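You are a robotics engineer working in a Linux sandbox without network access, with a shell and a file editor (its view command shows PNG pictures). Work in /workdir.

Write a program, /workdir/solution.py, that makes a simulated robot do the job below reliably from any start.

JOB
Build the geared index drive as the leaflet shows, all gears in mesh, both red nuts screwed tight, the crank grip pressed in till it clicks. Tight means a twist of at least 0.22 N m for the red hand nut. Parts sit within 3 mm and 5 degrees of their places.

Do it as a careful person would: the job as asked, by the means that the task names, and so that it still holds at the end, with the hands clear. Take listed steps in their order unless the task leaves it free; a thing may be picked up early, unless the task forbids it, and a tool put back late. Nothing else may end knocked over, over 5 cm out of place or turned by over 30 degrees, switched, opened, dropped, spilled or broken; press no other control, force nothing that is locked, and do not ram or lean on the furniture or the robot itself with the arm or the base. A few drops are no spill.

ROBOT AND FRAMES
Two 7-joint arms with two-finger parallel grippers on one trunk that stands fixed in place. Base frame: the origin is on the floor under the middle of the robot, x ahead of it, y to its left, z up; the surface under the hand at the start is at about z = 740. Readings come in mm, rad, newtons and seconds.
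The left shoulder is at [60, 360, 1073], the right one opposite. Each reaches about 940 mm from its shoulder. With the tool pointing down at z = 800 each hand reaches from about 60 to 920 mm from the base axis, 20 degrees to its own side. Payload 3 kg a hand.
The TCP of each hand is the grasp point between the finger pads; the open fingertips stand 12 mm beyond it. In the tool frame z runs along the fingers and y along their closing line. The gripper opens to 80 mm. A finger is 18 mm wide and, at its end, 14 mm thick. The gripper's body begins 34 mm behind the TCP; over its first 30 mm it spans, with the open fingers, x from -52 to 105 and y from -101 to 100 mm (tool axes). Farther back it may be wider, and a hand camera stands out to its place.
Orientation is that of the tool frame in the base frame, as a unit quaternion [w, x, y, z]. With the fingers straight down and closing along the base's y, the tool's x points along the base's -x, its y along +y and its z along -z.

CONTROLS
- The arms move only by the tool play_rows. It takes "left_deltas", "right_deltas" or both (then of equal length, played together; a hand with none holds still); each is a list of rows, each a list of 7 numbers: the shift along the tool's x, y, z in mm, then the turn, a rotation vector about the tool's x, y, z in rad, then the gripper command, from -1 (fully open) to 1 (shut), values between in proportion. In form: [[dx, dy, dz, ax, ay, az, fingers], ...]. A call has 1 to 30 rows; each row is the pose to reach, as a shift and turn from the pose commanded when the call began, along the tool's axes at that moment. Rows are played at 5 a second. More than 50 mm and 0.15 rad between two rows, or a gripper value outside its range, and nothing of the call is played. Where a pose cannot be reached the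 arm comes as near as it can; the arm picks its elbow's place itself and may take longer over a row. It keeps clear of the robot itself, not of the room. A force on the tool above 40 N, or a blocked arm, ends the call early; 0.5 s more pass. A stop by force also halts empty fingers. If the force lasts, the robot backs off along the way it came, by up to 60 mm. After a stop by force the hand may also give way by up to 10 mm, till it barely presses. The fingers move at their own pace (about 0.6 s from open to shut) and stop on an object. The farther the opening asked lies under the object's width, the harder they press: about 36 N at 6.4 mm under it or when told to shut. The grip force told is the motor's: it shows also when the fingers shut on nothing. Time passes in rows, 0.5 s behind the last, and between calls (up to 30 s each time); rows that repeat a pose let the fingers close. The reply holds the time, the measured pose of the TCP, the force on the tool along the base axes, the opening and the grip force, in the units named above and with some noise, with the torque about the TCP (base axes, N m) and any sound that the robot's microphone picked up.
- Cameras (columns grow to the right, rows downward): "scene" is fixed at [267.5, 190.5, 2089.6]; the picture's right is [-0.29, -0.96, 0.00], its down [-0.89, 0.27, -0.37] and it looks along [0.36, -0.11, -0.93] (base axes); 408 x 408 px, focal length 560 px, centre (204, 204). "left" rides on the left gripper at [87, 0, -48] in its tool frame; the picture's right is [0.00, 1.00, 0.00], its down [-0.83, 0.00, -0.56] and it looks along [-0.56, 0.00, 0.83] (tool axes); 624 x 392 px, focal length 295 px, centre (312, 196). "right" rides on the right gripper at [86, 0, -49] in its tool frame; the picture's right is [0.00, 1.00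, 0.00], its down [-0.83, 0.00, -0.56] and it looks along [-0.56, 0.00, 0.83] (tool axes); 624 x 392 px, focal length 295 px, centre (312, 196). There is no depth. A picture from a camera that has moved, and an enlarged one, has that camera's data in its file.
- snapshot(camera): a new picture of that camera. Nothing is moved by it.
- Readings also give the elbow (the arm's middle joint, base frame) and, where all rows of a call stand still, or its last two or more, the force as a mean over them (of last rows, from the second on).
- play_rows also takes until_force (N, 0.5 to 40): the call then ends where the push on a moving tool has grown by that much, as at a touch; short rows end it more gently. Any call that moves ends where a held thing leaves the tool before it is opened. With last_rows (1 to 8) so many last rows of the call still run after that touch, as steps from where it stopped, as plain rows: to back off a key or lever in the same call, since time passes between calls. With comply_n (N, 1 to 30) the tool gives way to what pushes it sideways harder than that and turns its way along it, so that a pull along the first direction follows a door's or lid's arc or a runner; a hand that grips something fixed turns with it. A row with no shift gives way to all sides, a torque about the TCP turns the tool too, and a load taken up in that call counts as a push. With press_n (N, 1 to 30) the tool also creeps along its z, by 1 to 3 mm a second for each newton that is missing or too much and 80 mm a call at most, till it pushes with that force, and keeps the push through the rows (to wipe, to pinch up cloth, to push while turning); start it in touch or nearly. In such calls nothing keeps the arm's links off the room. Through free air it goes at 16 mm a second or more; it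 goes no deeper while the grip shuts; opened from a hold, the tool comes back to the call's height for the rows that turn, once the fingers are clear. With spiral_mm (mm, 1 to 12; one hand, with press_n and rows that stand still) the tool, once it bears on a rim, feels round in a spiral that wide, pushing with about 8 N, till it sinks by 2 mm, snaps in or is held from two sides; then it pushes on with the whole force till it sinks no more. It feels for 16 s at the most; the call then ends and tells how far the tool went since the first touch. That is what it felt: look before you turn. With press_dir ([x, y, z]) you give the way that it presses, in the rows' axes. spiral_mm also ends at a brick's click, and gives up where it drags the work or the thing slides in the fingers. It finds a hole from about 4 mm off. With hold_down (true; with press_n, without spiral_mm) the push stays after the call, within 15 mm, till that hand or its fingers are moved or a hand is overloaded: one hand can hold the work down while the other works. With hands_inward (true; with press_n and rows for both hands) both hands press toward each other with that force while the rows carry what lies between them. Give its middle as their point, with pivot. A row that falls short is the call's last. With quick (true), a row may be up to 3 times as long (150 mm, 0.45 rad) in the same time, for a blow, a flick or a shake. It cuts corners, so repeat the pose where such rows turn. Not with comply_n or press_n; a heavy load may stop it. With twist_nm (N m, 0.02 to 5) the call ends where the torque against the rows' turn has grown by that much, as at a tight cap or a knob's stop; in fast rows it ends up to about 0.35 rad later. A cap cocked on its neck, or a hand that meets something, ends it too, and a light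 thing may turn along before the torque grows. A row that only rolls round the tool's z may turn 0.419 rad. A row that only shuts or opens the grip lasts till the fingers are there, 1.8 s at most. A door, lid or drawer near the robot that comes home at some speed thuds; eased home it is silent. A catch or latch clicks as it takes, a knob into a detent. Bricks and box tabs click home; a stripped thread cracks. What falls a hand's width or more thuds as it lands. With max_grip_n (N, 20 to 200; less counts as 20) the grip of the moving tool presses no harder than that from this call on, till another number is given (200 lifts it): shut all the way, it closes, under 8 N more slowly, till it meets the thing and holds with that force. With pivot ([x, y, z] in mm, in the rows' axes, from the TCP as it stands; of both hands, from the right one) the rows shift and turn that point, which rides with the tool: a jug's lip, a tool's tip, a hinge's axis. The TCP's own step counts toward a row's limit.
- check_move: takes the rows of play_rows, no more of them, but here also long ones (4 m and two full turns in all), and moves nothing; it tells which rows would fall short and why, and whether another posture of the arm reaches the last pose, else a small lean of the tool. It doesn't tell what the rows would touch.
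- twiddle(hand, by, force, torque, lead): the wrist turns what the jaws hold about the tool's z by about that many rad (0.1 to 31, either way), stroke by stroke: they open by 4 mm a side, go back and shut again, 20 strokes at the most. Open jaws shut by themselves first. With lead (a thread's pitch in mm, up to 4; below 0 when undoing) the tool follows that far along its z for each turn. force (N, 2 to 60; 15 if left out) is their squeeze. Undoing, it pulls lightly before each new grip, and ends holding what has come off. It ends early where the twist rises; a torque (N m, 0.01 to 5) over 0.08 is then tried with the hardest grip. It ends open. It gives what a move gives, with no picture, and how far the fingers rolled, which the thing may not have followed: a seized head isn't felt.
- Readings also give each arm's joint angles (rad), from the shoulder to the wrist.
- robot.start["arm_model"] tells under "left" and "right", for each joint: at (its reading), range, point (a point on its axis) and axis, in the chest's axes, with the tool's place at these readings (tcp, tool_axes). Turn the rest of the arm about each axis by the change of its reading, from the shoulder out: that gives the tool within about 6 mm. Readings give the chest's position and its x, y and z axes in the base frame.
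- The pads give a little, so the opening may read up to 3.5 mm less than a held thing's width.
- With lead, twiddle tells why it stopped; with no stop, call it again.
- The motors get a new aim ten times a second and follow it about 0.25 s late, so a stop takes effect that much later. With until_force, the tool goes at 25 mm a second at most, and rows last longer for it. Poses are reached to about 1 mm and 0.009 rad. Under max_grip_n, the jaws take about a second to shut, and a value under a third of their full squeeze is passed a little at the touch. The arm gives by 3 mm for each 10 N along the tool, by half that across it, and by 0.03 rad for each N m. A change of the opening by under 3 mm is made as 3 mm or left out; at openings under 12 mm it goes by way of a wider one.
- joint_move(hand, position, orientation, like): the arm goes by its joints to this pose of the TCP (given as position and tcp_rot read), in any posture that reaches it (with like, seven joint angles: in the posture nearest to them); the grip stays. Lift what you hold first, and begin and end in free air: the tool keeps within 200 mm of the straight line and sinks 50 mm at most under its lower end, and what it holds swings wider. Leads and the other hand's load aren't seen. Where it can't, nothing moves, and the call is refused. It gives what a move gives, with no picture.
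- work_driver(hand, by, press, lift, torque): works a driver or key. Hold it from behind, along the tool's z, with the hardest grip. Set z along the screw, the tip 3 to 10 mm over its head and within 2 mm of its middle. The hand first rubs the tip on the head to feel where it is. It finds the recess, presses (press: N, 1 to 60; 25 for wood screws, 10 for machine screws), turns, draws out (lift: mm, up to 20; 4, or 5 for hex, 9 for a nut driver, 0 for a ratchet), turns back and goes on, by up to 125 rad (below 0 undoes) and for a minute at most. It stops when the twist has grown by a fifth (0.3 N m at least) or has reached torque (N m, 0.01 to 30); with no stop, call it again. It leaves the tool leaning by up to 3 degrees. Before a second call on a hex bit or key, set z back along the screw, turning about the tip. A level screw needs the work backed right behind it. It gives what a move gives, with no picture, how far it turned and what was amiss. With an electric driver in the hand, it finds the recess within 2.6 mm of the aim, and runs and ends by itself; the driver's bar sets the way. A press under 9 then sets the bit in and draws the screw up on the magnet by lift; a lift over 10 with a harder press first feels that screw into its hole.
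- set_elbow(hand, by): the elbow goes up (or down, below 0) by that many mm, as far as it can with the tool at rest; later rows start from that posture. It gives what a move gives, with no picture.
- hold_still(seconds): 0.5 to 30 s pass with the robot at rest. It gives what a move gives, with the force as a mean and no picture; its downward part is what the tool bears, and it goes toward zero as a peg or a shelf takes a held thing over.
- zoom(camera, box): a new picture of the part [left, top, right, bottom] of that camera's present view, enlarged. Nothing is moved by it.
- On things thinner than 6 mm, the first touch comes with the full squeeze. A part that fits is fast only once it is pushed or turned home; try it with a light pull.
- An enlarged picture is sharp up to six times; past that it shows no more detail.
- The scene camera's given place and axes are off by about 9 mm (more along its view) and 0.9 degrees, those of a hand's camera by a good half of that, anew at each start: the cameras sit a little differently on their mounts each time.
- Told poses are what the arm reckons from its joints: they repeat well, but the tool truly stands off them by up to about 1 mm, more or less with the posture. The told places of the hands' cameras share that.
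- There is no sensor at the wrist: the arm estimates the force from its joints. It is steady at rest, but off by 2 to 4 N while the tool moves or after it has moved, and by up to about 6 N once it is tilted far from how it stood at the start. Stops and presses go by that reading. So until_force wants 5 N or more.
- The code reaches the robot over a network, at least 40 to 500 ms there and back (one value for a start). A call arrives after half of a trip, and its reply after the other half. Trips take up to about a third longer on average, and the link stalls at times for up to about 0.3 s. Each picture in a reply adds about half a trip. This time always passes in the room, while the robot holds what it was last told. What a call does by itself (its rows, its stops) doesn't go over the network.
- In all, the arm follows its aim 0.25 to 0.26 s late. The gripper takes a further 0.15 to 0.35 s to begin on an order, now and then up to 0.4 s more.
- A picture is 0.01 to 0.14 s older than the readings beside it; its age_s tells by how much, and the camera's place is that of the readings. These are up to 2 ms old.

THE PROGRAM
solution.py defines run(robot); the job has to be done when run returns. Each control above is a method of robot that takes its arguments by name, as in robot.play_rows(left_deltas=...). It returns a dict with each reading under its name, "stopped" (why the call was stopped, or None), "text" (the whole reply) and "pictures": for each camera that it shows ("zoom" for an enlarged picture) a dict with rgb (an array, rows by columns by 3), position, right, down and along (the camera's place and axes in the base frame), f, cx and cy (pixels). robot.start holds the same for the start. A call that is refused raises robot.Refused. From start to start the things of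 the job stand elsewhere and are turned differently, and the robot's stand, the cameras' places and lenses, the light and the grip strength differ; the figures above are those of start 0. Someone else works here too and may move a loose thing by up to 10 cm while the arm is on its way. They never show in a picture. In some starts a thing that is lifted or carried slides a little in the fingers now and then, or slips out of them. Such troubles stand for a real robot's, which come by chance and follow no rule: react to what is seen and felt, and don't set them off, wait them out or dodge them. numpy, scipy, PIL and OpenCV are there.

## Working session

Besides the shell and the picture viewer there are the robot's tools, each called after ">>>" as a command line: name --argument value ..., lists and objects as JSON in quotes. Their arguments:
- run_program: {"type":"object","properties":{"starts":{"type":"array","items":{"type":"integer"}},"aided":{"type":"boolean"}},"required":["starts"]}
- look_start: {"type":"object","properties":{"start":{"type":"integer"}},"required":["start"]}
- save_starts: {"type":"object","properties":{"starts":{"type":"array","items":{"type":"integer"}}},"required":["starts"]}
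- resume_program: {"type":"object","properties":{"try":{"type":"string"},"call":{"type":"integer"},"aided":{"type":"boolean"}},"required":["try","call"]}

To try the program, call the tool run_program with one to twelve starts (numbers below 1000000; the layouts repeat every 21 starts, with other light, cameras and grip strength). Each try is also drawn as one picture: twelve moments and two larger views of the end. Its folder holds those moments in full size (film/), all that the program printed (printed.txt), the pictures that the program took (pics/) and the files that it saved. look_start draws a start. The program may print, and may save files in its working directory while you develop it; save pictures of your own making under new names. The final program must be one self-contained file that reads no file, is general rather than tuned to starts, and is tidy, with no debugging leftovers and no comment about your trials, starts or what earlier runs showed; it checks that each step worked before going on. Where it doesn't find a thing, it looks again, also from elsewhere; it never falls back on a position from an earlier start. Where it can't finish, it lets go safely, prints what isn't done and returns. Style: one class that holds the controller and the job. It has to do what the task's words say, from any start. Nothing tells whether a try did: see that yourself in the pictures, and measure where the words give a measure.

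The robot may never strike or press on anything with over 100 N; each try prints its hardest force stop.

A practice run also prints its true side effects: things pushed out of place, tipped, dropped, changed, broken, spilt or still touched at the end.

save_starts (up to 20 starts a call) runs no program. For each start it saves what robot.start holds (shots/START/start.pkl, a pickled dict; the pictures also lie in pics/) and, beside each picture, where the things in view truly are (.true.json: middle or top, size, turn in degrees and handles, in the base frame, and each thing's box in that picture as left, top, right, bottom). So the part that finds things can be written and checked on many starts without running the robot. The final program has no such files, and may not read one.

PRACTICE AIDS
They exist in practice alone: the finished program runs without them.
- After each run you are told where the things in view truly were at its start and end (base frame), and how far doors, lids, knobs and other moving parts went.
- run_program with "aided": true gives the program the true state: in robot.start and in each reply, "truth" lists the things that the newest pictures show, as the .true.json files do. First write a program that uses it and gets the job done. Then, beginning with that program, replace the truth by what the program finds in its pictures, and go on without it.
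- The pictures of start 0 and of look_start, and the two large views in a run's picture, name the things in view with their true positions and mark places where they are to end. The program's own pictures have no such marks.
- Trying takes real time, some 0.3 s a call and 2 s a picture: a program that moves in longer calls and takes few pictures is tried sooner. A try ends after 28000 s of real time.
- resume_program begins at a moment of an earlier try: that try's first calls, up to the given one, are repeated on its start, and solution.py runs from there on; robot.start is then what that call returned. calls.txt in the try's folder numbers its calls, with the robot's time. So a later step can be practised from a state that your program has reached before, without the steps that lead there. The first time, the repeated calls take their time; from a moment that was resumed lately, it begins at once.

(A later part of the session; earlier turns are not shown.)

```bash
cd /workdir && cat job.py | sed -n 1,520p
```

```text
# ---------------------------------------------------------------- the hand

SIDE = {"left": 1, "right": -1}
UP = np.array([0.0, 0, 1])
FINGERS_DOWN = np.diag([-1.0, 1, -1, 1])
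FINGERTIP = 12.0
MOST_TILT = np.radians(55)
SLIDE_OPENING = 24.0
THREAD_PITCH = 1.25
NUT_TORQUE = 0.35
VIEW_SPOTS = {"left": ((-190, 0), (50, 60), (60, 280), (-70, 290), (-190, 290)),
              "right": ((50, -280), (-70, -320), (-190, -320))}


def tool_pose(at, yaw, tilt=0.0):
    """Fingers down, leaning by tilt away from the camera's side; at yaw 0 the camera is on the robot's side."""
    return flat(*at, yaw) @ frame(turn=(0, -tilt, 0)) @ FINGERS_DOWN


def raised(pose, by, up=UP):
    return frame(by * up) @ pose


def leans(pose):
    return lean_of(pose) > 0.005


def heading(tool):
    return np.arctan2(-tool[0, 1], tool[1, 1])


def finger_solids(opening):
    """The fingers, a little oversize, as they hide things from the camera."""
    return [prism(oblong(width, thick, (0, side * (opening / 2 + middle))), low, high)
            for side in (1, -1) for width, thick, middle, low, high in ((21, 16, 8.5, -7, 13.5), (25, 22, 18, -40, -5))]


def hand_boxes(opening):
    """The hand as boxes (middle, half size) in the tool frame; the first two are the pads, short of their tips."""
    pads = [((0, side * (opening / 2 + 7.5), 1.5), (9.5, 7.5, 7.5)) for side in (1, -1)]
    shanks = [((0, side * (opening / 2 + 17.5), -20), (11, 9.5, 14)) for side in (1, -1)]
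    return np.array(pads + shanks + [((0, 0, -87), (22, 103, 53)), ((-37, 0, -64), (16, 17, 20)),
                                     ((67, 0, -74), (46, 15, 27)), ((0, 0, -180), (48, 48, 80))])


def box_gap(points, pose, boxes):
    """Least distance from world points to boxes that stand in the frame pose."""
    local = apply(inverse(pose), points)
    local = local[np.all(np.abs(local) < np.max(np.abs(boxes[:, 0]) + boxes[:, 1], axis=0) + 40, axis=1)]
    outside = np.abs(local[:, None] - boxes[:, 0]) - boxes[:, 1]
    return np.min(norm(outside.clip(0, None)) + outside.max(-1).clip(None, 0), initial=40)


def lowest(pose, boxes):
    return np.min(apply(pose, boxes[:, 0])[:, 2] - boxes[:, 1] @ np.abs(pose[2, :3]))


def bounds(sort):
    low, high = sort.cloud.min(0), sort.cloud.max(0)
    return np.array([[(low + high) / 2, (high - low) / 2]])


def hold_pose(way, angle, tilt=0):
    """The tool in a part's frame for one way of grasping it; the more degrees of tilt, the deeper the pads' corner."""
    if abs(tilt) > 100:
        return frame((0, 0, 2 * way.middle), (np.pi, 0, 0)) @ hold_pose(way, -angle, np.copysign(180, tilt) - tilt)
    side = np.copysign(1, tilt)
    corner = tool_pose((-side * max(9 - abs(tilt) / 5, -6), 0, way.floor), 0, np.radians(tilt))
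    return flat(0, 0, 0, angle - np.pi / 2) @ corner @ frame((-side * 9, 0, -FINGERTIP))


def holds_at(sort, pose, most_tilt):
    """The holds worth trying on a part at this pose, as (tool in the part's frame, width, tilt, weakness)."""
    tilts = [t for t in (0, 12, -12, *range(22, 180, 8), *range(-22, -180, -8)) if abs(t) <= most_tilt]
    level, holds = np.arctan2(pose[2, 0], -pose[2, 1]), []
    for rank, way in enumerate(sort.grasps):
        angles, shallows = way.angles, [0]
        if leans(pose):
            angles = np.r_[angles, [level, level + np.pi] * (len(angles) > 4)]
            angles = angles[np.abs(pose[2, :2] @ [np.cos(angles), np.sin(angles)]) < (0.2 if len(angles) > 4 else 0.45)]
            shallows = np.linspace(0, min(5, way.middle - way.floor), 3)
        holds += [(hold_pose(way, angle, tilt) @ frame((0, 0, -by)), way.width, tilt, 2 * rank + by)
                  for angle, tilt, by in product(angles, tilts, shallows)]
    if abs(pose[2, 2]) < 0.15 and most_tilt > 90:
        for turn, tilt, aside in product((0, np.pi), (0, 0.35, -0.35, -0.7), (0, 5, -5)):
            by_ends = tool_pose(apply(pose, sort.middle), np.arctan2(-pose[0, 2], pose[1, 2]) + turn, tilt)
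            holds.append((inverse(pose) @ by_ends @ frame((aside, 0, -6 - 4 * abs(tilt))), sort.height, 90, 9 + abs(aside)))
    return [hold for hold in holds if (pose @ hold[0])[2, 2] < -np.cos(MOST_TILT)]


def set_down(sort, hold, opening):
    """How best to let go of a part held like this: the cost, its pose then and the pose it settles in, over the origin."""
    def grounded(pose):
        return raised(pose, -np.min(apply(pose, sort.cloud)[:, 2]))

    if abs(hold[2, 1]) > 0.7:
        pose = grounded(FINGERS_DOWN @ inverse(hold))
        return SimpleNamespace(cost=60, pose=pose, settled=pose)
    rights, *lies = RESTING.get(sort.name, (35,))
    rests = [(lean, 0) for lean in range(0, rights + 1, 2)] + list(product(range(-12, 17, 4), lies))
    options = []
    for (off, rest), side in product(rests, (1, -1)):
        pose, settled = (grounded(frame(turn=np.radians(side * lean) * hold[:3, 1])) for lean in (rest + off, rest))
        drop = max(0, 4 - lowest(pose @ hold, hand_boxes(opening)))
        if drop < 4 and (pose @ hold)[2, 2] < -np.cos(MOST_TILT):
            cost = abs(off) / 3 + 3 * drop + (30 + rest / 3 if rest else 100 * (sort is GRIP))
            options.append(SimpleNamespace(cost=cost, pose=raised(pose, drop), settled=settled))
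    return min(options, key=lambda option: option.cost, default=None)


def fit_held(view, sort, pose, rock=0.01):
    """Refine the pose of a part between the pads, which leave it free to slide and swivel."""
    pads = view.tool @ frame((0, 0, 6))
    hold = inverse(pads) @ pose

    def model(change, _=None):
        return pads @ frame(change[:3], change[3:]) @ hold

    spread = (2, 0.7, 2, rock, 0.06, 0.04 if sort.folds else 0.001)
    change, share = fit_edges([view], sort.solids, model, spread, (3, 2, 1, 0.6, 0.4))
    return model(change), share


def slipped_poses(view, sort, hold):
    """Likely poses of a part that has slid, swivelled or turned in the fingers."""
    pads = frame((0, 0, 6))
    swivels = np.linspace(-1, 1, 21) * min(0.7, 14 / sort.radius)
    turns = np.linspace(-1, 1, 11) * min(0.35, 10 / sort.radius) if sort.folds else [0]
    poses = [view.tool @ pads @ frame(turn=(0, a, 0)) @ inverse(pads) @ hold @ flat(0, 0, 0, b)
             for a, b in product(swivels, turns)]
    shifts = np.array(list(product(range(-11, 12), [0], range(-5, 13)))) @ view.tool[:3, :3].T
    return likely_poses(view, sort.solids, poses, shifts, 8)


# ---------------------------------------------------------------- the job

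class Builder:
    """Finds the kit with the hand cameras and builds the drive in the leaflet's order."""

    def __init__(self, robot):
        self.robot = robot
        self.state = dict(robot.start)
        self.jaw = {hand: 80.0 for hand in SIDE}
        self.mount = {hand: np.eye(4) for hand in SIDE}
        self.cameras = {hand: make_view(robot.start["pictures"][hand]) for hand in SIDE}
        self.lens = {hand: inverse(self.tool(hand)) @ self.cameras[hand].told for hand in SIDE}
        self.looks = {hand: 1 for hand in SIDE}
        self.at_rest = True
        self.active = "left"
        self.arms = {hand: self.measure_arm(hand) for hand in SIDE}
        self.base = None
        self.bench = None
        self.leaflet = np.zeros((0, 3))
        self.felt = np.zeros((0, 3))
        self.board = self.new_part(BOARD)
        middle = self.new_part(MIDDLE_GEAR, MIDDLE_AXLE, 8)
        crank = self.new_part(CRANK_GEAR, CRANK_AXLE, 8, middle)
        pinion = self.new_part(PINION, MIDDLE_AXLE, 20, middle)
        arm = self.new_part(ARM, CRANK_AXLE, 36, crank)
        self.parts = [self.new_part(WHITE_SPACER, MIDDLE_AXLE, 0), self.new_part(WHITE_SPACER, CRANK_AXLE, 0),
                      self.new_part(BLUE_SPACER, INDEX_AXLE, 0), middle, crank, pinion,
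                      self.new_part(INDEX_GEAR, INDEX_AXLE, 21, pinion),
                      self.new_part(PILLAR, LEFT_STUD, 0), self.new_part(PILLAR, RIGHT_STUD, 0),
                      self.new_part(BRIDGE, (3, 20, 72), 45),
                      self.new_part(NUT, LEFT_STUD, 57), self.new_part(NUT, RIGHT_STUD, 57),
                      arm, self.new_part(GRIP, CRANK_AXLE, 38, arm)]

    @staticmethod
    def new_part(sort, pin=None, level=0, mate=None):
        """pose is in the world while loose, in the tool while in hand, and in the base's frame once fitted."""
        return SimpleNamespace(sort=sort, pin=pin, level=level, mate=mate, pose=None, last_seen=None, hand=None,
                               width=0, fitted=False, done=False)

    # ------------------------------------------------------------ arms

    def call(self, control, **arguments):
        reply = getattr(self.robot, control)(**arguments)
        self.state.update(reply)
        self.at_rest = control == "hold_still"
        return reply

    def tool(self, hand):
        w, x, y, z = self.state[f"{hand}_tcp_rot"]
        return frame(self.state[f"{hand}_position"], Rotation.from_quat([x, y, z, w]).as_rotvec())

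    def opening(self, hand):
        return self.state[f"{hand}_gripper_width"]

    def measure_arm(self, hand):
        model = self.state["arm_model"][hand]
        shoulder, elbow, wrist = np.array(model["point"])[[0, 3, 4]]
        offset = np.array(model["tcp"]) - wrist
        along = abs(offset @ model["axis"][6])
        return SimpleNamespace(shoulder=self.state["chest position"] + shoulder @ np.array(self.state["chest axes"]),
                               span=norm(elbow - shoulder) + norm(wrist - elbow), along=along,
                               across=np.sqrt(offset @ offset - along ** 2), roll=model["range"][6])

    def spare_reach(self, hand, tool):
        """How far the arm is from being stretched out at this pose."""
        arm = self.arms[hand]
        line = tool[:3, 3] - arm.along * tool[:3, 2] - arm.shoulder
        along = line @ tool[:3, 2]
        return arm.span - np.hypot(norm(line - along * tool[:3, 2]) - arm.across, along)

    def roll(self, hand, tool):
        """The last joint's angle at this pose, about, and the arm's bearing."""
        arm = self.arms[hand]
        line = tool[:3, 3] - arm.along * tool[:3, 2] - arm.shoulder
        bearing, middle = np.arctan2(line[1], line[0]), np.mean(arm.roll)
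        return middle + wrap(SIDE[hand] * (heading(tool) - bearing) - middle), bearing

    def reaches(self, hand, tool, spare=8):
        low, high = self.arms[hand].roll
        return (self.spare_reach(hand, tool) > spare and low + 0.2 < self.roll(hand, tool)[0] < high - 0.1
                and tool[2, 2] < -np.cos(MOST_TILT + 0.05))

    def pulled_in(self, hand, tool, spare=25):
        """The pose, slid toward the shoulder as far as it takes to reach it."""
        toward = (self.arms[hand].shoulder - tool[:3, 3]) * [1, 1, 0]
        for _ in range(80):
            if self.spare_reach(hand, tool) > spare:
                break
            tool = frame(5 * toward / norm(toward)) @ tool
        return tool

    def between(self, hand, start, goal, step, pace=1.0):
        """Poses up to goal, turning the way that the wrist allows; pace above 1 turns late, below 1 early."""
        yaws = [bearing + SIDE[hand] * roll for roll, bearing in (self.roll(hand, start), self.roll(hand, goal))]
        first, last = (flat(0, 0, 0, -yaw) @ pose for yaw, pose in zip(yaws, (start, goal)))
        lean = turn_of(inverse(first) @ last)
        line = goal[:3, 3] - start[:3, 3]
        turn = np.hypot(yaws[1] - yaws[0], norm(lean)) * max(1, pace)
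        count = int(max(norm(line) * max(1, 1 / pace) / step, turn / min(0.13, step / 200))) + 1
        poses = []
        for t in np.arange(1, count + 1) / count:
            gone, turned = (t, t ** pace) if pace >= 1 else (t ** (1 / pace), t)
            pose = flat(0, 0, 0, yaws[0] + turned * (yaws[1] - yaws[0])) @ first @ frame(turn=turned * lean)
            pose[:3, 3] = start[:3, 3] + gone * line
            poses.append(pose)
        return poses

    def play(self, hand, steps, **options):
        """Play poses given in the tool's present frame; a held thing that gets away ends the step."""
        rows = [[*map(float, step[:3, 3]), *map(float, turn_of(step)), 1 - self.jaw[hand] / 40] for step in steps]
        reply = self.call("play_rows", **{f"{hand}_deltas": rows}, **options)
        part = self.held(hand)
        if part and ("left the tool" in (reply["stopped"] or "") or self.opening(hand) < 0.8 * part.width - 2):
            self.lose(part)
            raise RuntimeError(f"the {part.sort.name} slipped out of the fingers")
        return reply

    def bear(self, hand, steps, force, **options):
        """Play steps while pushing straight down with this force."""
        return self.play(hand, steps, press_n=force, press_dir=[float(v) for v in -self.tool(hand)[2, :3]], **options)

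    def follow(self, hand, poses, **options):
        """Go through world poses; returns why the arm stopped early, if it did."""
        for i in range(0, len(poses), 22):
            back = inverse(self.tool(hand))
            reply = self.play(hand, [back @ pose for pose in poses[i:i + 22]], **options)
            if reply["stopped"]:
                return reply["stopped"]
        return None

    def move(self, hand, goal, step=40, **options):
        return self.follow(hand, self.between(hand, self.tool(hand), goal, step), **options)

    def rise(self, hand, by, step=15, **options):
        return self.move(hand, raised(self.tool(hand), by), step, **options)

    def close_in(self, hand, goal, heights, up=UP, **options):
        """Sink toward goal by way of these heights, mending the place each time; the joints stick if they go back."""
        foot = frame(self.held(hand).pose[:3, 3] if self.held(hand) else (0, 0, 0))
        for height in heights:
            aim = raised(goal, height, up)
            askew = turn_of(inverse(aim) @ self.tool(hand))
            if norm(askew) < 0.009:
                aim = aim @ foot @ frame(turn=askew) @ inverse(foot)
            if self.move(hand, aim, 5 if options else 10, **options):
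                break
            self.note("  close", height, (self.tool(hand) @ foot - goal @ foot)[:3, 3], np.degrees(turn_of(self.tool(hand) @ inverse(goal))))  #DBG

    def set_jaws(self, hand, opening):
        self.jaw[hand] = float(np.clip(opening, 0, 80))
        self.play(hand, [np.eye(4)])

    def route(self, hand, goal, step, pace):
        """Poses from over the hand to over goal that stay in reach and just clear what stands between, if there are any."""
        start, cloud = self.tool(hand), self.obstacles()
        poses = [self.pulled_in(hand, pose, 5) for pose in [start] + self.between(hand, start, goal, step, pace)]
        levels = []
        for pose in poses:
            near = cloud[norm(cloud[:, :2] - pose[:2, 3]) < 270]
            floor = min(start[2, 3], goal[2, 3]) if self.held(hand) else max(pose[2, 3], self.bench_level() + 75)
            clear = (z for z in floor + np.arange(0, 260, 8) if self.gap(hand, raised(pose, z - pose[2, 3]), near) > 12)
            levels.append(next(clear, None))
            if levels[-1] is None:
                return None
        levels = np.r_[max(levels[0], start[2, 3]), levels[1:-1], max(levels[-1], goal[2, 3])]
        levels = np.minimum(np.maximum.accumulate(levels), np.maximum.accumulate(levels[::-1])[::-1])
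        return [raised(pose, z - pose[2, 3]) for pose, z in zip(poses, maximum_filter1d(levels, 3))]

    def travel(self, hand, goal):
        """Go to goal, carrying no higher than need be."""
        step, routes = 26 if self.held(hand) else 44, []
        for pace in (1, 2.5, 0.4):
            route = self.route(hand, goal, step, pace)
            if route:
                routes.append((max(pose[2, 3] for pose in route), route))
                if routes[-1][0] < max(goal[2, 3], self.tool(hand)[2, 3], self.bench_level() + 150) + 20:
                    break
        if not routes:
            raise RuntimeError("no clear way for the hand")
        route = min(routes, key=lambda r: r[0])[1]
        corners = [self.tool(hand), route[0], *route, route[-1], goal]
        stopped = self.follow(hand, [p for a, b in zip(corners, corners[1:]) for p in self.between(hand, a, b, step + 3)])
        if stopped or norm(self.tool(hand)[:3, 3] - goal[:3, 3]) > 8:
            raise RuntimeError(f"the {hand} hand didn't get there ({stopped})")

    def park(self, hand):
        shoulder = self.arms[hand].shoulder
        place = shoulder + [470, 0, -90]
        if norm(self.tool(hand)[:3, 3] - place) > 20:
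            self.travel(hand, tool_pose(place, 0))

    def take_turn(self, hand):
        """Get the other hand out of this one's way."""
        self.active, other = hand, "left" if hand == "right" else "right"
        if SIDE[other] * self.tool(other)[1, 3] < 330 or self.tool(other)[2, 3] < self.bench_level() + 200:
            self.park(other)

    # ------------------------------------------------------------ what stands where

    def bench_level(self):
        return 740.0 if self.base is None else self.base[2, 3] - BASE_HEIGHT

    def held(self, hand):
        return next((part for part in self.parts if part.hand == hand), None)

    def pose_of(self, part):
        if part.hand:
            return self.tool(part.hand) @ part.pose
        return self.base @ part.pose if part.fitted else part.pose

    def lose(self, part):
        """Forget where the part is; the search for it begins where it last was."""
        at = apply(self.pose_of(part), part.sort.middle)
        part.last_seen = np.r_[at[:2], min(at[2], self.bench_level() + 35)]
        part.pose, part.hand, part.fitted = None, None, False

    def standing(self, *but):
        """Sort and pose of each known thing that isn't in a hand."""
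        but = [id(thing) for thing in but]
        things = [(p.sort, self.pose_of(p)) for p in self.parts + [self.board]
                  if p.pose is not None and not p.hand and id(p) not in but]
        return things + ([] if self.base is None or id(BASE) in but else [(BASE, self.base)])

    def loose(self, but=None):
        """The parts that lie about at a known place."""
        return [p for p in self.parts if p is not but and p.pose is not None and not (p.fitted or p.hand)]

    def obstacles(self, *but):
        return np.vstack([self.leaflet, self.felt] + [apply(pose, sort.cloud) for sort, pose in self.standing(*but)])

    def hand_gap(self, tool, opening, cloud):
        boxes = hand_boxes(opening)
        return min(box_gap(cloud, tool, boxes), lowest(tool, boxes) - self.bench_level())

    def gap(self, hand, tool, cloud):
        """Room round the hand and what it carries."""
        gap, part = self.hand_gap(tool, self.opening(hand), cloud), self.held(hand)
        if part:
            pose, boxes = tool @ part.pose, bounds(part.sort)
            gap = min(gap, box_gap(cloud, pose, boxes), lowest(pose, boxes) - self.bench_level())
        return gap

    # ------------------------------------------------------------ looking

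    def look(self, hand, points=None):
        """A view from the hand's camera: all of it, or enlarged to show these world points."""
        if not self.at_rest:
            self.call("hold_still", seconds=0.6)
        if points is None:
            picture = self.robot.snapshot(camera=hand)["pictures"][hand]
        else:
            camera = self.camera_at(hand, self.tool(hand))
            pixels = project(camera, points).clip(0, camera.size)
            half = camera.size / 2 * np.clip(np.max((np.ptp(pixels, axis=0) + 24) / camera.size), 1 / 6, 1)
            middle = np.clip((pixels.min(0) + pixels.max(0)) / 2, half, camera.size - half)
            box = [int(round(v)) for v in (*(middle - half), *(middle + half))]
            picture = self.robot.zoom(camera=hand, box=box)["pictures"]["zoom"]
        view = make_view(picture, self.mount[hand])
        self.looks[hand] += 1
        change = inverse(self.tool(hand) @ self.lens[hand]) @ view.told
        self.lens[hand] = self.lens[hand] @ frame(change[:3, 3] / self.looks[hand], turn_of(change) / self.looks[hand])
        view.tool = view.told @ inverse(self.lens[hand])
        view.fingers = finger_solids(self.opening(hand))
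        return view

    def camera_at(self, hand, tool):
        """The view that the hand would have from a pose, without its picture."""
        camera = self.cameras[hand]
        return SimpleNamespace(pose=tool @ self.lens[hand] @ self.mount[hand], f=camera.f, centre=camera.centre,
                               size=camera.size, tool=tool, fingers=finger_solids(self.opening(hand)))

    def screened(self, views, but=None):
        """Tell the views what is known to stand in them, other than the thing looked for."""
        for view in views:
            view.blockers = [(view.fingers, view.tool)] + [(sort.solids, pose) for sort, pose in self.standing(but)]
            view.blockers += [(p.sort.solids, view.tool @ p.pose) for p in self.parts if p.hand and p is not but]
        return views

    def find_base(self):
        """First rough pose of the base, before the cameras are calibrated."""
        level = self.bench_level() + BASE_HEIGHT
        for x, y, z, yaw in ((560, 100, 300, 0), (480, 250, 360, 0), (480, -50, 360, 0), (620, 100, 360, -0.6)):
            self.take_turn("left")
            self.travel("left", tool_pose((x, y, level + z), yaw))
            views = self.screened([self.look("left")])
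            fits = [self.fit_base_roughly(views, pose @ flat(0, 0, 0, turn))
                    for pose in candidates(views[0], BASE, level) for turn in (0, np.pi)]
            pose, share = max(fits, key=lambda fit: fit[1], default=(None, 0))
            self.note("base", share, pose)  #DBG
            if share > 0.7:
                self.base = flat(*pose[:2, 3], level, yaw_of(pose))
                return
        raise RuntimeError("the base wasn't found")

    @staticmethod
    def fit_base_roughly(views, pose):
        """Fit the rim to the bench top's border first, which nothing else resembles, then all edges."""
        view = views[0]
        wood = cv2.GaussianBlur(200 * np.float32(~is_bench(bench_tones(view))), (0, 0), 1.5)
        border = SimpleNamespace(**{**vars(view), "image": np.dstack([wood] * 3)})
        rim = SimpleNamespace(solids=BASE.solids[:1], middle=np.zeros(3))
        pose, _ = fit_pose([border], rim, pose, (15, 15, 10, 0.015, 0.015, 0.05), (30, 20, 12, 8, 5))
        return fit_pose(views, BASE, pose, (3, 3, 3, 0.015, 0.015, 0.01), (5, 3, 2, 2))

    def calibrate(self, hand):
        """Find how the camera truly sits on the hand, from views of the base in differing poses."""
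        self.take_turn(hand)
        aim = apply(self.base, (0, 0, 20)) - [0, 20 * (1 - SIDE[hand]), 0]
        views, seen = [], []
        for yaw, tilt in ((0, 0), (0, 22), (60, -10), (-75, 0), (-150, -28), (-150, 0), (-30, -20), (30, 10)):
            tool = tool_pose((0, 0, 0), np.radians(SIDE[hand] * yaw), np.radians(tilt))
            camera = tool @ self.lens[hand]
            self.travel(hand, self.pulled_in(hand, frame(aim - 250 * camera[:3, 2] - camera[:3, 3]) @ tool))
            view = self.screened([self.look(hand)], BASE)[0]
            pose, share = self.fit_base_roughly([view], self.base)
            self.note("calibration view", share, pose)  #DBG
            if share > 0.7:
                views.append(view)
                seen.append(inverse(view.pose) @ pose)
            if len(views) == 6:
                break
        if len(views) < 4:
            raise RuntimeError(f"the {hand} camera couldn't be calibrated")
        self.base[2, 3] = self.feel_base(hand)
        corners = np.array(list(product((-100, 100), (-50, 50), (0, 50))))

        def misses(x):
            mount, base = frame(x[:3], x[3:6] / 100), self.base @ flat(*x[6:8], 0, x[8] / 100)
            return np.ravel([apply(v.told @ mount @ pose, corners) - apply(base, corners) for v, pose in zip(views, seen)])

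        fit = least_squares(misses, np.zeros(9), loss="soft_l1", f_scale=0.5)
        self.note("mount", fit.x, np.std(fit.fun), np.abs(fit.fun).max())  #DBG
        if np.median(np.abs(fit.fun)) > 1:
            raise RuntimeError(f"the {hand} camera's views don't agree")
        self.mount[hand] = frame(fit.x[:3], fit.x[3:6] / 100)
        self.base = self.base @ flat(*fit.x[6:8], 0, fit.x[8] / 100)
        for view in views:
            view.pose = view.told @ self.mount[hand]
        return views

    def feel_base(self, hand):
        """The height of the base's top, by a light touch."""
        self.jaw[hand] = SLIDE_OPENING
        self.travel(hand, tool_pose(apply(self.base, (60, -62, FINGERTIP + 22)), yaw_of(self.base) + np.pi / 2))
        if not self.rise(hand, -40, 2, until_force=6):
            raise RuntimeError("the base wasn't felt")
        level = self.tool(hand)[2, 3] - FINGERTIP
        self.note("felt", level, self.state[f"{hand}_contact_force"])  #DBG
        self.rise(hand, 25, 8)
        return level

    def view_from(self, hand, tool):
        """A whole view from this pose, or from as near it as the arm's reach and the leaflet allow."""
        self.take_turn(hand)
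        self.jaw[hand] = 80.0
        tool = self.pulled_in(hand, tool)
        for _ in range(15):
            if box_gap(self.leaflet, tool, hand_boxes(80)) < 20:
                tool = frame((-10, 0, 0)) @ tool
        self.travel(hand, tool)
        return self.look(hand)

    def view_of(self, hand, at, distance, yaw, tilt=0.0):
        """A whole view with a world point in its middle."""
        tool = tool_pose((0, 0, 0), yaw, tilt)
        camera = tool @ self.lens[hand] @ self.mount[hand]
        return self.view_from(hand, frame(at - distance * camera[:3, 2] - camera[:3, 3]) @ tool)

    def view_side(self, hand):
        """Views of this hand's side of the bench."""
        return [self.view_from(hand, tool_pose(self.base[:3, 3] + (x, y, 215), 0)) for x, y in VIEW_SPOTS[hand]]

    def survey(self):
        """Calibrate both cameras and find the bench top, the leaflet and every part."""
        self.find_base()
        views = self.calibrate("right")[:1] + self.view_side("right")
        views += self.calibrate("left")[:1] + self.view_side("left")
        for part in self.parts + [self.board]:
            self.spot(part, views)
        self.map_bench(views)
        for part in self.parts:
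            if part.pose is not None and self.behind_leaflet(part.pose[:3, 3]):
                part.pose = None
```

```bash
cd /workdir && cat job.py | sed -n 520,880p
```

```text
    def ground(self, at):
        """The height of what lies under a spot: the base, the peg board or the bench top."""
        for sort, pose, top in ((BASE, self.base, 0), (BOARD, self.board.pose, BOARD_HEIGHT)):
            if pose is not None and np.all(np.abs(apply(inverse(pose), at)[:2]) < sort.face.outline.max(0)):
                return pose[2, 3] + top
        return self.bench_level()

    def behind_leaflet(self, at):
        at, wall = apply(inverse(self.base), at), apply(inverse(self.base), self.leaflet)
        wall = wall[np.abs(wall[:, 0] - at[0]) < 8]
        return len(wall) > 0 and at[1] > wall[:, 1].min()

    def sightings(self, sort, views, heights):
        """Things of this sort that stand upright on the ground in the views and aren't known yet, as (merit, pose)."""
        taken = [pose[:3, 3] for _, pose in self.standing(BASE, self.board)]
        found = []
        for view, height in product(self.screened(views), heights):
            for merit, pose in find(view, sort, self.bench_level() + height):
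                at = pose[:3, 3]
                ground = self.bench_level() + height if self.board.pose is None else self.ground(at)
                if (merit > 0.5 and abs(at[2] - ground) < 4.5 and not self.behind_leaflet(at)
                        and all(norm(other - at) > 15 for other in taken)):
                    in_socket = sort is GRIP and ground > self.bench_level()
                    found.append((merit, flat(*at[:2], ground + in_socket, yaw_of(pose))))
        return sorted(found, key=lambda f: -f[0])

    def spot(self, part, views):
        """Find a loose thing that stands upright; one that was seen before is taken to be there or near there."""
        sort, before, part.pose = part.sort, part.pose, None
        usual = BOARD_HEIGHT if sort.name in ON_BOARD else 0
        found = []
        if before is None:
            found = self.sightings(sort, views, {usual})
        elif any(in_sight(view, apply(before, sort.cloud)).mean() > 0.9 for view in self.screened(views)):
            found = [f for f in self.sightings(sort, views, {usual, 0}) if norm(f[1][:3, 3] - before[:3, 3]) < 130]
        self.note("spot", sort.name, [(round(m, 2), p[:3, 3].round()) for m, p in found[:6]])  #DBG
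        part.pose = found[0][1] if found else before

    def refresh(self, views):
        """Follow the loose things that may have been shifted since they were seen."""
        for part in [self.board] + self.loose():
            if part.pose is not None and not leans(part.pose):
                self.spot(part, views)
        return views

    def map_bench(self, views):
        """The outline of the bench top, and the leaflet as a leaning wall behind the base."""
        tops, feet = [], []
        for view in self.screened(views):
            points, pixels, inside = plan_view(view, self.bench_level(), 5.0)
            inside[inside] = in_sight(view, points[inside])
            colours = sample(bench_tones(view), pixels)
            blue = cv2.erode(np.uint8(is_bench(colours) & (colours[..., 1] - colours[..., 0] > -0.15) & inside), None)
            tops.append(points[blue > 0, :2])
            paper = cv2.erode(np.uint8((likeness(colours, (0.17, -0.2, 0.4)) > 0.3) & inside), np.ones((2, 2)))
            feet.append(points[paper > 0])
        self.bench = cv2.convexHull(np.float32(np.vstack(tops)))
        feet = apply(inverse(self.base), np.vstack(feet))
        feet = feet[(feet[:, 1] > 140) & (np.abs(feet[:, 0]) < 400)]
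        walls = []
        for x in range(-400, 400, 10):
            column = np.sort(feet[np.abs(feet[:, 0] - x) <= 5, 1])
            if len(column) > 8:
                walls += [(x, column[2] - 5 + 0.42 * z, z - BASE_HEIGHT) for z in range(0, 280, 12)]
        self.leaflet = apply(self.base, np.reshape(walls, (-1, 3)))
        self.note("leaflet", self.leaflet[::24 * 5, :2].round().tolist(), "bench", cv2.boundingRect(self.bench))  #DBG

    def hints(self, sort, views):
        """Spots where the views show something unknown that may be of this sort, the likeliest first."""
        rim = ring_samples(np.float64(self.bench[:, 0]), 20)[0]
        top = np.c_[rim, np.full(len(rim), self.bench_level())]
        spots = [apply(pose, sort.middle) for _, pose in self.sightings(sort, views, (0, BOARD_HEIGHT, BASE_HEIGHT))[:1]]
        for view in views:
            view.signs = signs_of(view, sort, top, self.leaflet)
        return spots + [spot for spot in likely_spots(views, sort, top, 4) if all(norm(spot - s) > 12 for s in spots)]

    def look_round(self, part, at):
        """Look at a spot from three sides for a lost part, however it lies; returns whether it was found."""
        sort, hand = part.sort, "left" if at[1] > self.base[1, 3] - 110 else "right"
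        views = self.refresh([self.view_of(hand, at, 260, yaw) for yaw in (0, -1.1, 1.1)])
        best, best_share = None, 0.62
        for spot in self.hints(sort, views):
            showing = [view for view in views if np.all(np.abs(project(view, spot) - view.centre) < view.size / 2)]
            if len(showing) > 1 and best_share < 0.76:
                pose, share = find_tumbled(showing, sort, spot, self.bench_level())
                middle = apply(pose, sort.middle)
                known = any(norm(apply(other, kind.middle) - middle) < 10 for kind, other in self.standing(BASE, self.board))
                self.note("tumbled", sort.name, share, pose, "spot", spot, "known", known, views=showing, sort=sort)  #DBG
                if share > best_share and not known:
                    best, best_share = pose, share
        if best is not None and lean_of(best) * sort.extent < 1.5:
            x, y, z = apply(best, sort.middle) - sort.middle
            ground = self.ground((x, y, z))
            best = flat(x, y, ground if abs(z - ground) < 2.5 else z, yaw_of(best))
        part.pose = best
        return best is not None

    def search(self, part):
        """Look for a lost part round where it last was, then all over the bench."""
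        found = part.last_seen is not None and self.look_round(part, part.last_seen)
        if not found:
            views = self.refresh(self.view_side("left") + self.view_side("right"))
            found = any(self.look_round(part, spot) for spot in self.hints(part.sort, views))
        part.last_seen = None
        if not found:
            raise RuntimeError(f"the {part.sort.name} wasn't found")

    def relocate(self, hand, part):
        """Measure a loose part from close by; returns whether it was there."""
        views = self.screened([self.look(hand, apply(part.pose, part.sort.cloud))], part)
        tip = 0.6 / part.sort.extent * leans(part.pose)
        pose, share = fit_any_turn(views, part.sort, part.pose, (3, 3, 0.7, tip, tip, 0.05), (5, 3, 1.5, 0.8, 0.6))
        self.note("relocate", part.sort.name, share, pose, views=views, sort=part.sort)  #DBG
        if share > 0.5:
            part.pose = pose
        else:
            self.lose(part)
        return share > 0.5

    def confirm(self, hand, part):
        """Measure a loose part from close by, and see that what was planned for it still holds."""
        seen, sort = part.pose, part.sort
        if not self.relocate(hand, part):
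            raise RuntimeError(f"the {sort.name} isn't where it was seen")
        change = inverse(seen) @ part.pose
        turn = wrap(yaw_of(change), 2 * np.pi / (sort.folds or 1))
        if norm(apply(change, sort.middle) - sort.middle) > 6 or max(abs(turn), lean_of(change)) > 0.15:
            raise RuntimeError(f"the {sort.name} has moved")
        part.pose = part.pose @ flat(0, 0, 0, turn - yaw_of(change))

    def measure_hold(self, hand):
        """Measure how the part sits between the fingers; returns whether it showed."""
        part = self.held(hand)
        around = np.vstack([apply(self.tool(hand) @ frame((0, 0, z)) @ part.pose, part.sort.cloud) for z in (0, 4)])
        view = self.screened([self.look(hand, around)], part)[0]
        pose, share = fit_held(view, part.sort, view.tool @ part.pose)
        if share < 0.7:
            view = self.screened([self.look(hand, np.vstack([around + (9, 9, 0), around - 9]))], part)[0]
            fits = [fit_held(view, part.sort, guess, 0.05) for guess in slipped_poses(view, part.sort, part.pose)]
            pose, share = max([(pose, share + 0.03)] + fits, key=lambda fit: fit[1])
        self.note("hold", part.sort.name, share, pose, "moved", (inverse(view.tool) @ pose)[:3, 3] - part.pose[:3, 3], np.degrees(turn_of(inverse(view.tool) @ pose @ inverse(part.pose))), "width", self.opening(hand), views=[view], sort=part.sort)  #DBG
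        if share > 0.45:
            part.pose = inverse(view.tool) @ pose
        return share > 0.45

    def measure_base(self, hand, marks):
        """Measure the base anew with this hand, most finely at the marks (groups of world points)."""
        views = self.screened([self.look(hand)] + [self.look(hand, points) for points in marks], BASE)
        pose, share = fit_pose(views, BASE, self.base, (2, 2, 1, 0.001, 0.001, 0.005), (4, 2.5, 1.5, 1))
        if share < 0.5:
            raise RuntimeError("the base doesn't show clearly")
        pins = SimpleNamespace(solids=BASE.solids[2:], middle=BASE.middle)
        pose, pin_share = fit_pose(views, pins, pose, (0.7, 0.7, 0.4, 0.001, 0.001, 0.003), (1.5, 1, 0.6))
        self.note("base", share, pin_share, pose, views=views[::-1], sort=BASE)  #DBG
        middle = apply(inverse(self.base), np.vstack(marks).mean(0))
        self.base = flat(*apply(pose, middle), yaw_of(pose)) @ frame(-middle)
        return views

    def measure_fitted(self, part, views, sink=0.3):
        """Measure a part on the base; returns the share of its edges that showed."""
        self.screened(views, part)
        pose, share = fit_any_turn(views, part.sort, self.pose_of(part), (1.2, 1.2, sink, 0, 0, 0.05), (4, 3, 2, 1, 0.6))
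        self.note("fitted", part.sort.name, share, pose, "local", inverse(self.base) @ pose, views=views[::-1], sort=part.sort)  #DBG
        if share > 0.45:
            part.pose = inverse(self.base) @ pose
        return share

    # ------------------------------------------------------------ planning

    def seats(self, part):
        """The world poses that count as this part's place; its turn suits the gear or square that it meets."""
        sort, mate = part.sort, part.mate
        seat = flat(*part.pin[:2], part.level)
        if sort is CRANK_GEAR:
            seat = seat @ flat(0, 0, 0, np.pi / 12 - 2 * wrap(yaw_of(mate.pose), MIDDLE_GEAR.pitch))
        elif sort is INDEX_GEAR:
            seat = seat @ flat(0, 0, 0, np.pi / 30 - 0.4 * wrap(yaw_of(mate.pose), PINION.pitch))
        elif sort is PINION:
            seat = flat(*mate.pose[:2, 3], part.level, yaw_of(mate.pose))
        elif sort is ARM:
            outward = np.radians(195)
            seat = flat(*mate.pose[:2, 3], part.level, outward + wrap(yaw_of(mate.pose) - outward, np.pi / 2))
            seat = seat @ flat(13, 0, 0)
        elif sort is GRIP:
            seat = flat(*apply(mate.pose, (17, 0, 0))[:2], part.level, yaw_of(mate.pose))
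        return [self.base @ seat @ flat(0, 0, 0, a) for a in np.arange(0, 6.28, 2 * np.pi / (sort.folds or 24))]

    @staticmethod
    def entry(part):
        """How far over its place a part is when it first meets what it goes onto."""
        return {"pinion": 32, "crank arm": 12, "crank grip": 10}.get(part.sort.name, part.pin[2] - part.level)

    def strain(self, hand, tool, gap):
        """How awkward a pose is: little room, a stretched arm, a wound-up wrist."""
        return (max(0, 8 - gap) ** 2 / 4 + max(0, 30 - self.spare_reach(hand, tool)) ** 2 / 60
                + abs(self.roll(hand, tool)[0]))

    def pickups(self, part, pose, cloud=None, most_tilt=180):
        """Every workable grasp of the part at this pose, the easiest first."""
        cloud, own = self.obstacles(part) if cloud is None else cloud, apply(pose, part.sort.cloud)
        cloud = cloud[norm(cloud[:, :2] - pose[:2, 3]) < 260 + part.sort.radius]
        approach = [frame((0, 0, z)) for z in ((2.5, -12, -28) if leans(pose) else (0,))]
        options = []
        for hand, (hold, width, tilt, weakness) in product(SIDE, holds_at(part.sort, pose, most_tilt)):
            tool = pose @ hold
            if not self.reaches(hand, tool) or lowest(tool, hand_boxes(width + 14)) < self.bench_level() + 1.5:
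                continue
            for play in (14, 7):
                gap = min(self.hand_gap(tool @ step, width + play, cloud) for step in approach)
                if gap > 3.5:
                    break
            if gap > 1.5 and box_gap(own, tool, hand_boxes(width + play)) > 1.5:
                cost = self.strain(hand, tool, gap) + abs(tilt) / 3 + (14 - play) / 4 + weakness
                options.append(SimpleNamespace(hand=hand, hold=hold, width=width, opening=width + play, tilt=tilt, cost=cost))
        return sorted(options, key=lambda option: option.cost)

    def best_seat(self, part, hand, hold, width, cloud):
        """The easiest way to fit a part held like this: (cost, seat, how far short of it the hand must stop)."""
        options = []
        for seat in self.seats(part):
            tool = seat @ hold
            if not self.reaches(hand, tool, 12):
                continue
            for short in range(0, 33, 4) if part.sort.name in SLEEVES else (0,):
                gap = self.hand_gap(raised(tool, short), width + 8, cloud)
                if gap > 2.5:
                    options.append((self.strain(hand, tool, gap) + short / 3, seat, short))
                    break
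        return min(options, key=lambda option: option[0], default=None)

    def direct_plan(self, part, pose, cloud=None):
        """The best grasp at this pose from which the part can go straight to its place, if there is one."""
        if part.mate and not part.mate.fitted:
            return None
        options = self.pickups(part, pose, cloud, {"bridge": 0, "crank grip": 55}.get(part.sort.name, 12))
        cloud, best, known = self.obstacles(part), None, {}
        cloud = cloud[norm(cloud[:, :2] - self.base[:2, 3]) < 330]
        for option in options:
            if best and option.cost > best[0]:
                break
            turn = round(wrap(heading(option.hold) + 0.01, 2 * np.pi / (part.sort.folds or 24)), 2)
            key = option.hand, option.tilt, option.width, turn
            if key not in known:
                known[key] = self.best_seat(part, option.hand, option.hold, option.width, cloud)
            if known[key] and (best is None or option.cost + known[key][0] < best[0]):
                best = option.cost + known[key][0], option
        return best

    def ferry_plan(self, part, pose, cloud=None):
        """The best grasp at this pose for setting the part down elsewhere and more upright, if there is one."""
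        best = None
        for option in self.pickups(part, pose, cloud):
            if best and option.cost > best[0]:
                break
            rest = set_down(part.sort, option.hold, option.opening)
            if rest and (best is None or option.cost + rest.cost < best[0]):
                best = option.cost + rest.cost, option
        return best

    def rest_for(self, hand):
        """A free pose on the bench where the hand can put its part, and from where the part is best taken again."""
        part, opening, cloud = self.held(hand), self.opening(hand) + 10, self.obstacles()
        hold, low = inverse(part.pose), cloud[cloud[:, 2] < self.bench_level() + 60]
        rest, options = set_down(part.sort, hold, opening), []
        spots = sorted(product(range(-230, 80, 25), range(-300, 400, 40)), key=lambda s: np.hypot(s[0] + 160, s[1] + 50))
        for at in self.base[:2, 3] + spots if rest else ():
            if norm(low[:, :2] - at).min() < 35 or cv2.pointPolygonTest(self.bench, tuple(map(float, at)), True) < 35:
                continue
            places = []
            for yaw in np.radians(np.arange(0, 360, 15)):
                place = flat(*at, self.bench_level(), yaw + yaw_of(self.base))
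                tool = place @ rest.pose @ hold
                if self.reaches(hand, tool, 20) and box_gap(low, place @ rest.pose, bounds(part.sort)) > 18:
                    gap = self.hand_gap(tool, opening, cloud)
                    if gap > 2:
                        places.append((self.strain(hand, tool, gap), place))
            for cost, place in sorted(places, key=lambda p: p[0])[:6:2]:
                pose = place @ rest.settled
                plan = self.direct_plan(part, pose) or leans(pose) and self.ferry_plan(part, pose)
                options.append((cost + (plan[0] if plan else 1000), place @ rest.pose))
            if sum(cost < 1000 for cost, _ in options) >= 3 or len(options) > 45:
                break
        if not options:
            raise RuntimeError(f"no free place to put the {part.sort.name}")
        return min(options, key=lambda option: option[0])[1]

    # ------------------------------------------------------------ handling

    def pick(self, part, option):
        """Look at the part from just over it, take it, and lift it clear."""
        hand = option.hand
        self.take_turn(hand)
        self.jaw[hand] = float(option.opening)
        over = 28 + max(0, FINGERTIP - 10 - apply(inverse(option.hold), part.sort.cloud)[:, 2].min())
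        up = -(part.pose @ option.hold)[:3, 2] if leans(part.pose) else UP
        self.travel(hand, raised(part.pose @ option.hold, over, up))
        self.confirm(hand, part)
        goal = part.pose @ option.hold
        self.move(hand, raised(goal, over - 8, up), 15)
        self.close_in(hand, goal, (10, 3), up, until_force=9)
        short = (self.tool(hand)[:3, 3] - goal[:3, 3]) @ up
        if short > 5.5:
            self.lose(part)
            self.move(hand, raised(self.tool(hand), over, up), 15)
            raise RuntimeError(f"the fingers met something over the {part.sort.name}")
        if self.move(hand, raised(self.tool(hand), -short, up), 1.5, until_force=6):
            self.rise(hand, 3)
        self.set_jaws(hand, 0)
        self.note("gripped", self.opening(hand), self.state[f"{hand}_finger_force"], self.state[f"{hand}_contact_force"])  #DBG
        if not -5 < self.opening(hand) - option.width < 4:
            self.lose(part)
            self.set_jaws(hand, option.opening)
            self.move(hand, raised(self.tool(hand), over, up), 15)
            raise RuntimeError(f"the grasp of the {part.sort.name} failed")
        part.pose, part.hand, part.width = inverse(self.tool(hand)) @ part.pose, hand, self.opening(hand)
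        self.rise(hand, 22, 6)

    def let_go(self, hand, fitted=False, lift=35):
        part = self.held(hand)
        pose = self.pose_of(part)
        part.pose, part.hand, part.fitted = inverse(self.base) @ pose if fitted else pose, None, fitted
        self.set_jaws(hand, self.opening(hand) + 10)
        self.rise(hand, lift, 10)

    def put_down(self, hand):
        """Set the held part on a free piece of the bench, to be taken again in a better way."""
        part, rest = self.held(hand), self.rest_for(hand)
        self.note("rest", rest)  #DBG
        self.travel(hand, raised(rest @ inverse(part.pose), 22))
        self.measure_hold(hand)
        goal = rest @ inverse(part.pose)
        if self.hand_gap(goal, self.opening(hand), self.obstacles()) < -1 or not self.reaches(hand, goal):
            raise RuntimeError(f"the {part.sort.name} has shifted in the fingers")
        self.move(hand, raised(goal, 10), 10)
        self.move(hand, raised(goal, -1), 2, until_force=7)
        if self.height_over(hand, goal) > 5:
            self.rise(hand, 30)
            self.felt = np.vstack([self.felt, apply(rest, part.sort.cloud)])
            raise RuntimeError("something lies where the part was to be put")
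        self.let_go(hand)
        if leans(rest):
            self.lose(part)
        else:
            part.pose = flat(*part.pose[:2, 3], self.bench_level(), yaw_of(part.pose))

    def ferry(self, part):
        """Move a loose part to a free place, and stand it up if it has fallen over."""
        either_way = part.sort.name in TWO_FACED and lean_of(part.pose) > 1
        poses = [part.pose, flipped(part.sort, part.pose)][:1 + either_way]
        plans = [(*plan, pose) for pose in poses if (plan := self.ferry_plan(part, pose))]
        if not plans:
            for other in self.loose(part):
                if (norm(other.pose[:3, 3] - part.pose[:3, 3]) < 150 and self.ferry_plan(other, other.pose)
                        and self.ferry_plan(part, part.pose, self.obstacles(part, other))):
                    return self.ferry(other)
            raise RuntimeError(f"the {part.sort.name} can't be taken where it lies")
        _, option, part.pose = min(plans, key=lambda plan: plan[0])
        self.note("ferry", part.sort.name, _, option.cost, option.hand, option.tilt, part.pose @ option.hold)  #DBG
        self.pick(part, option)
        self.put_down(part.hand)
```

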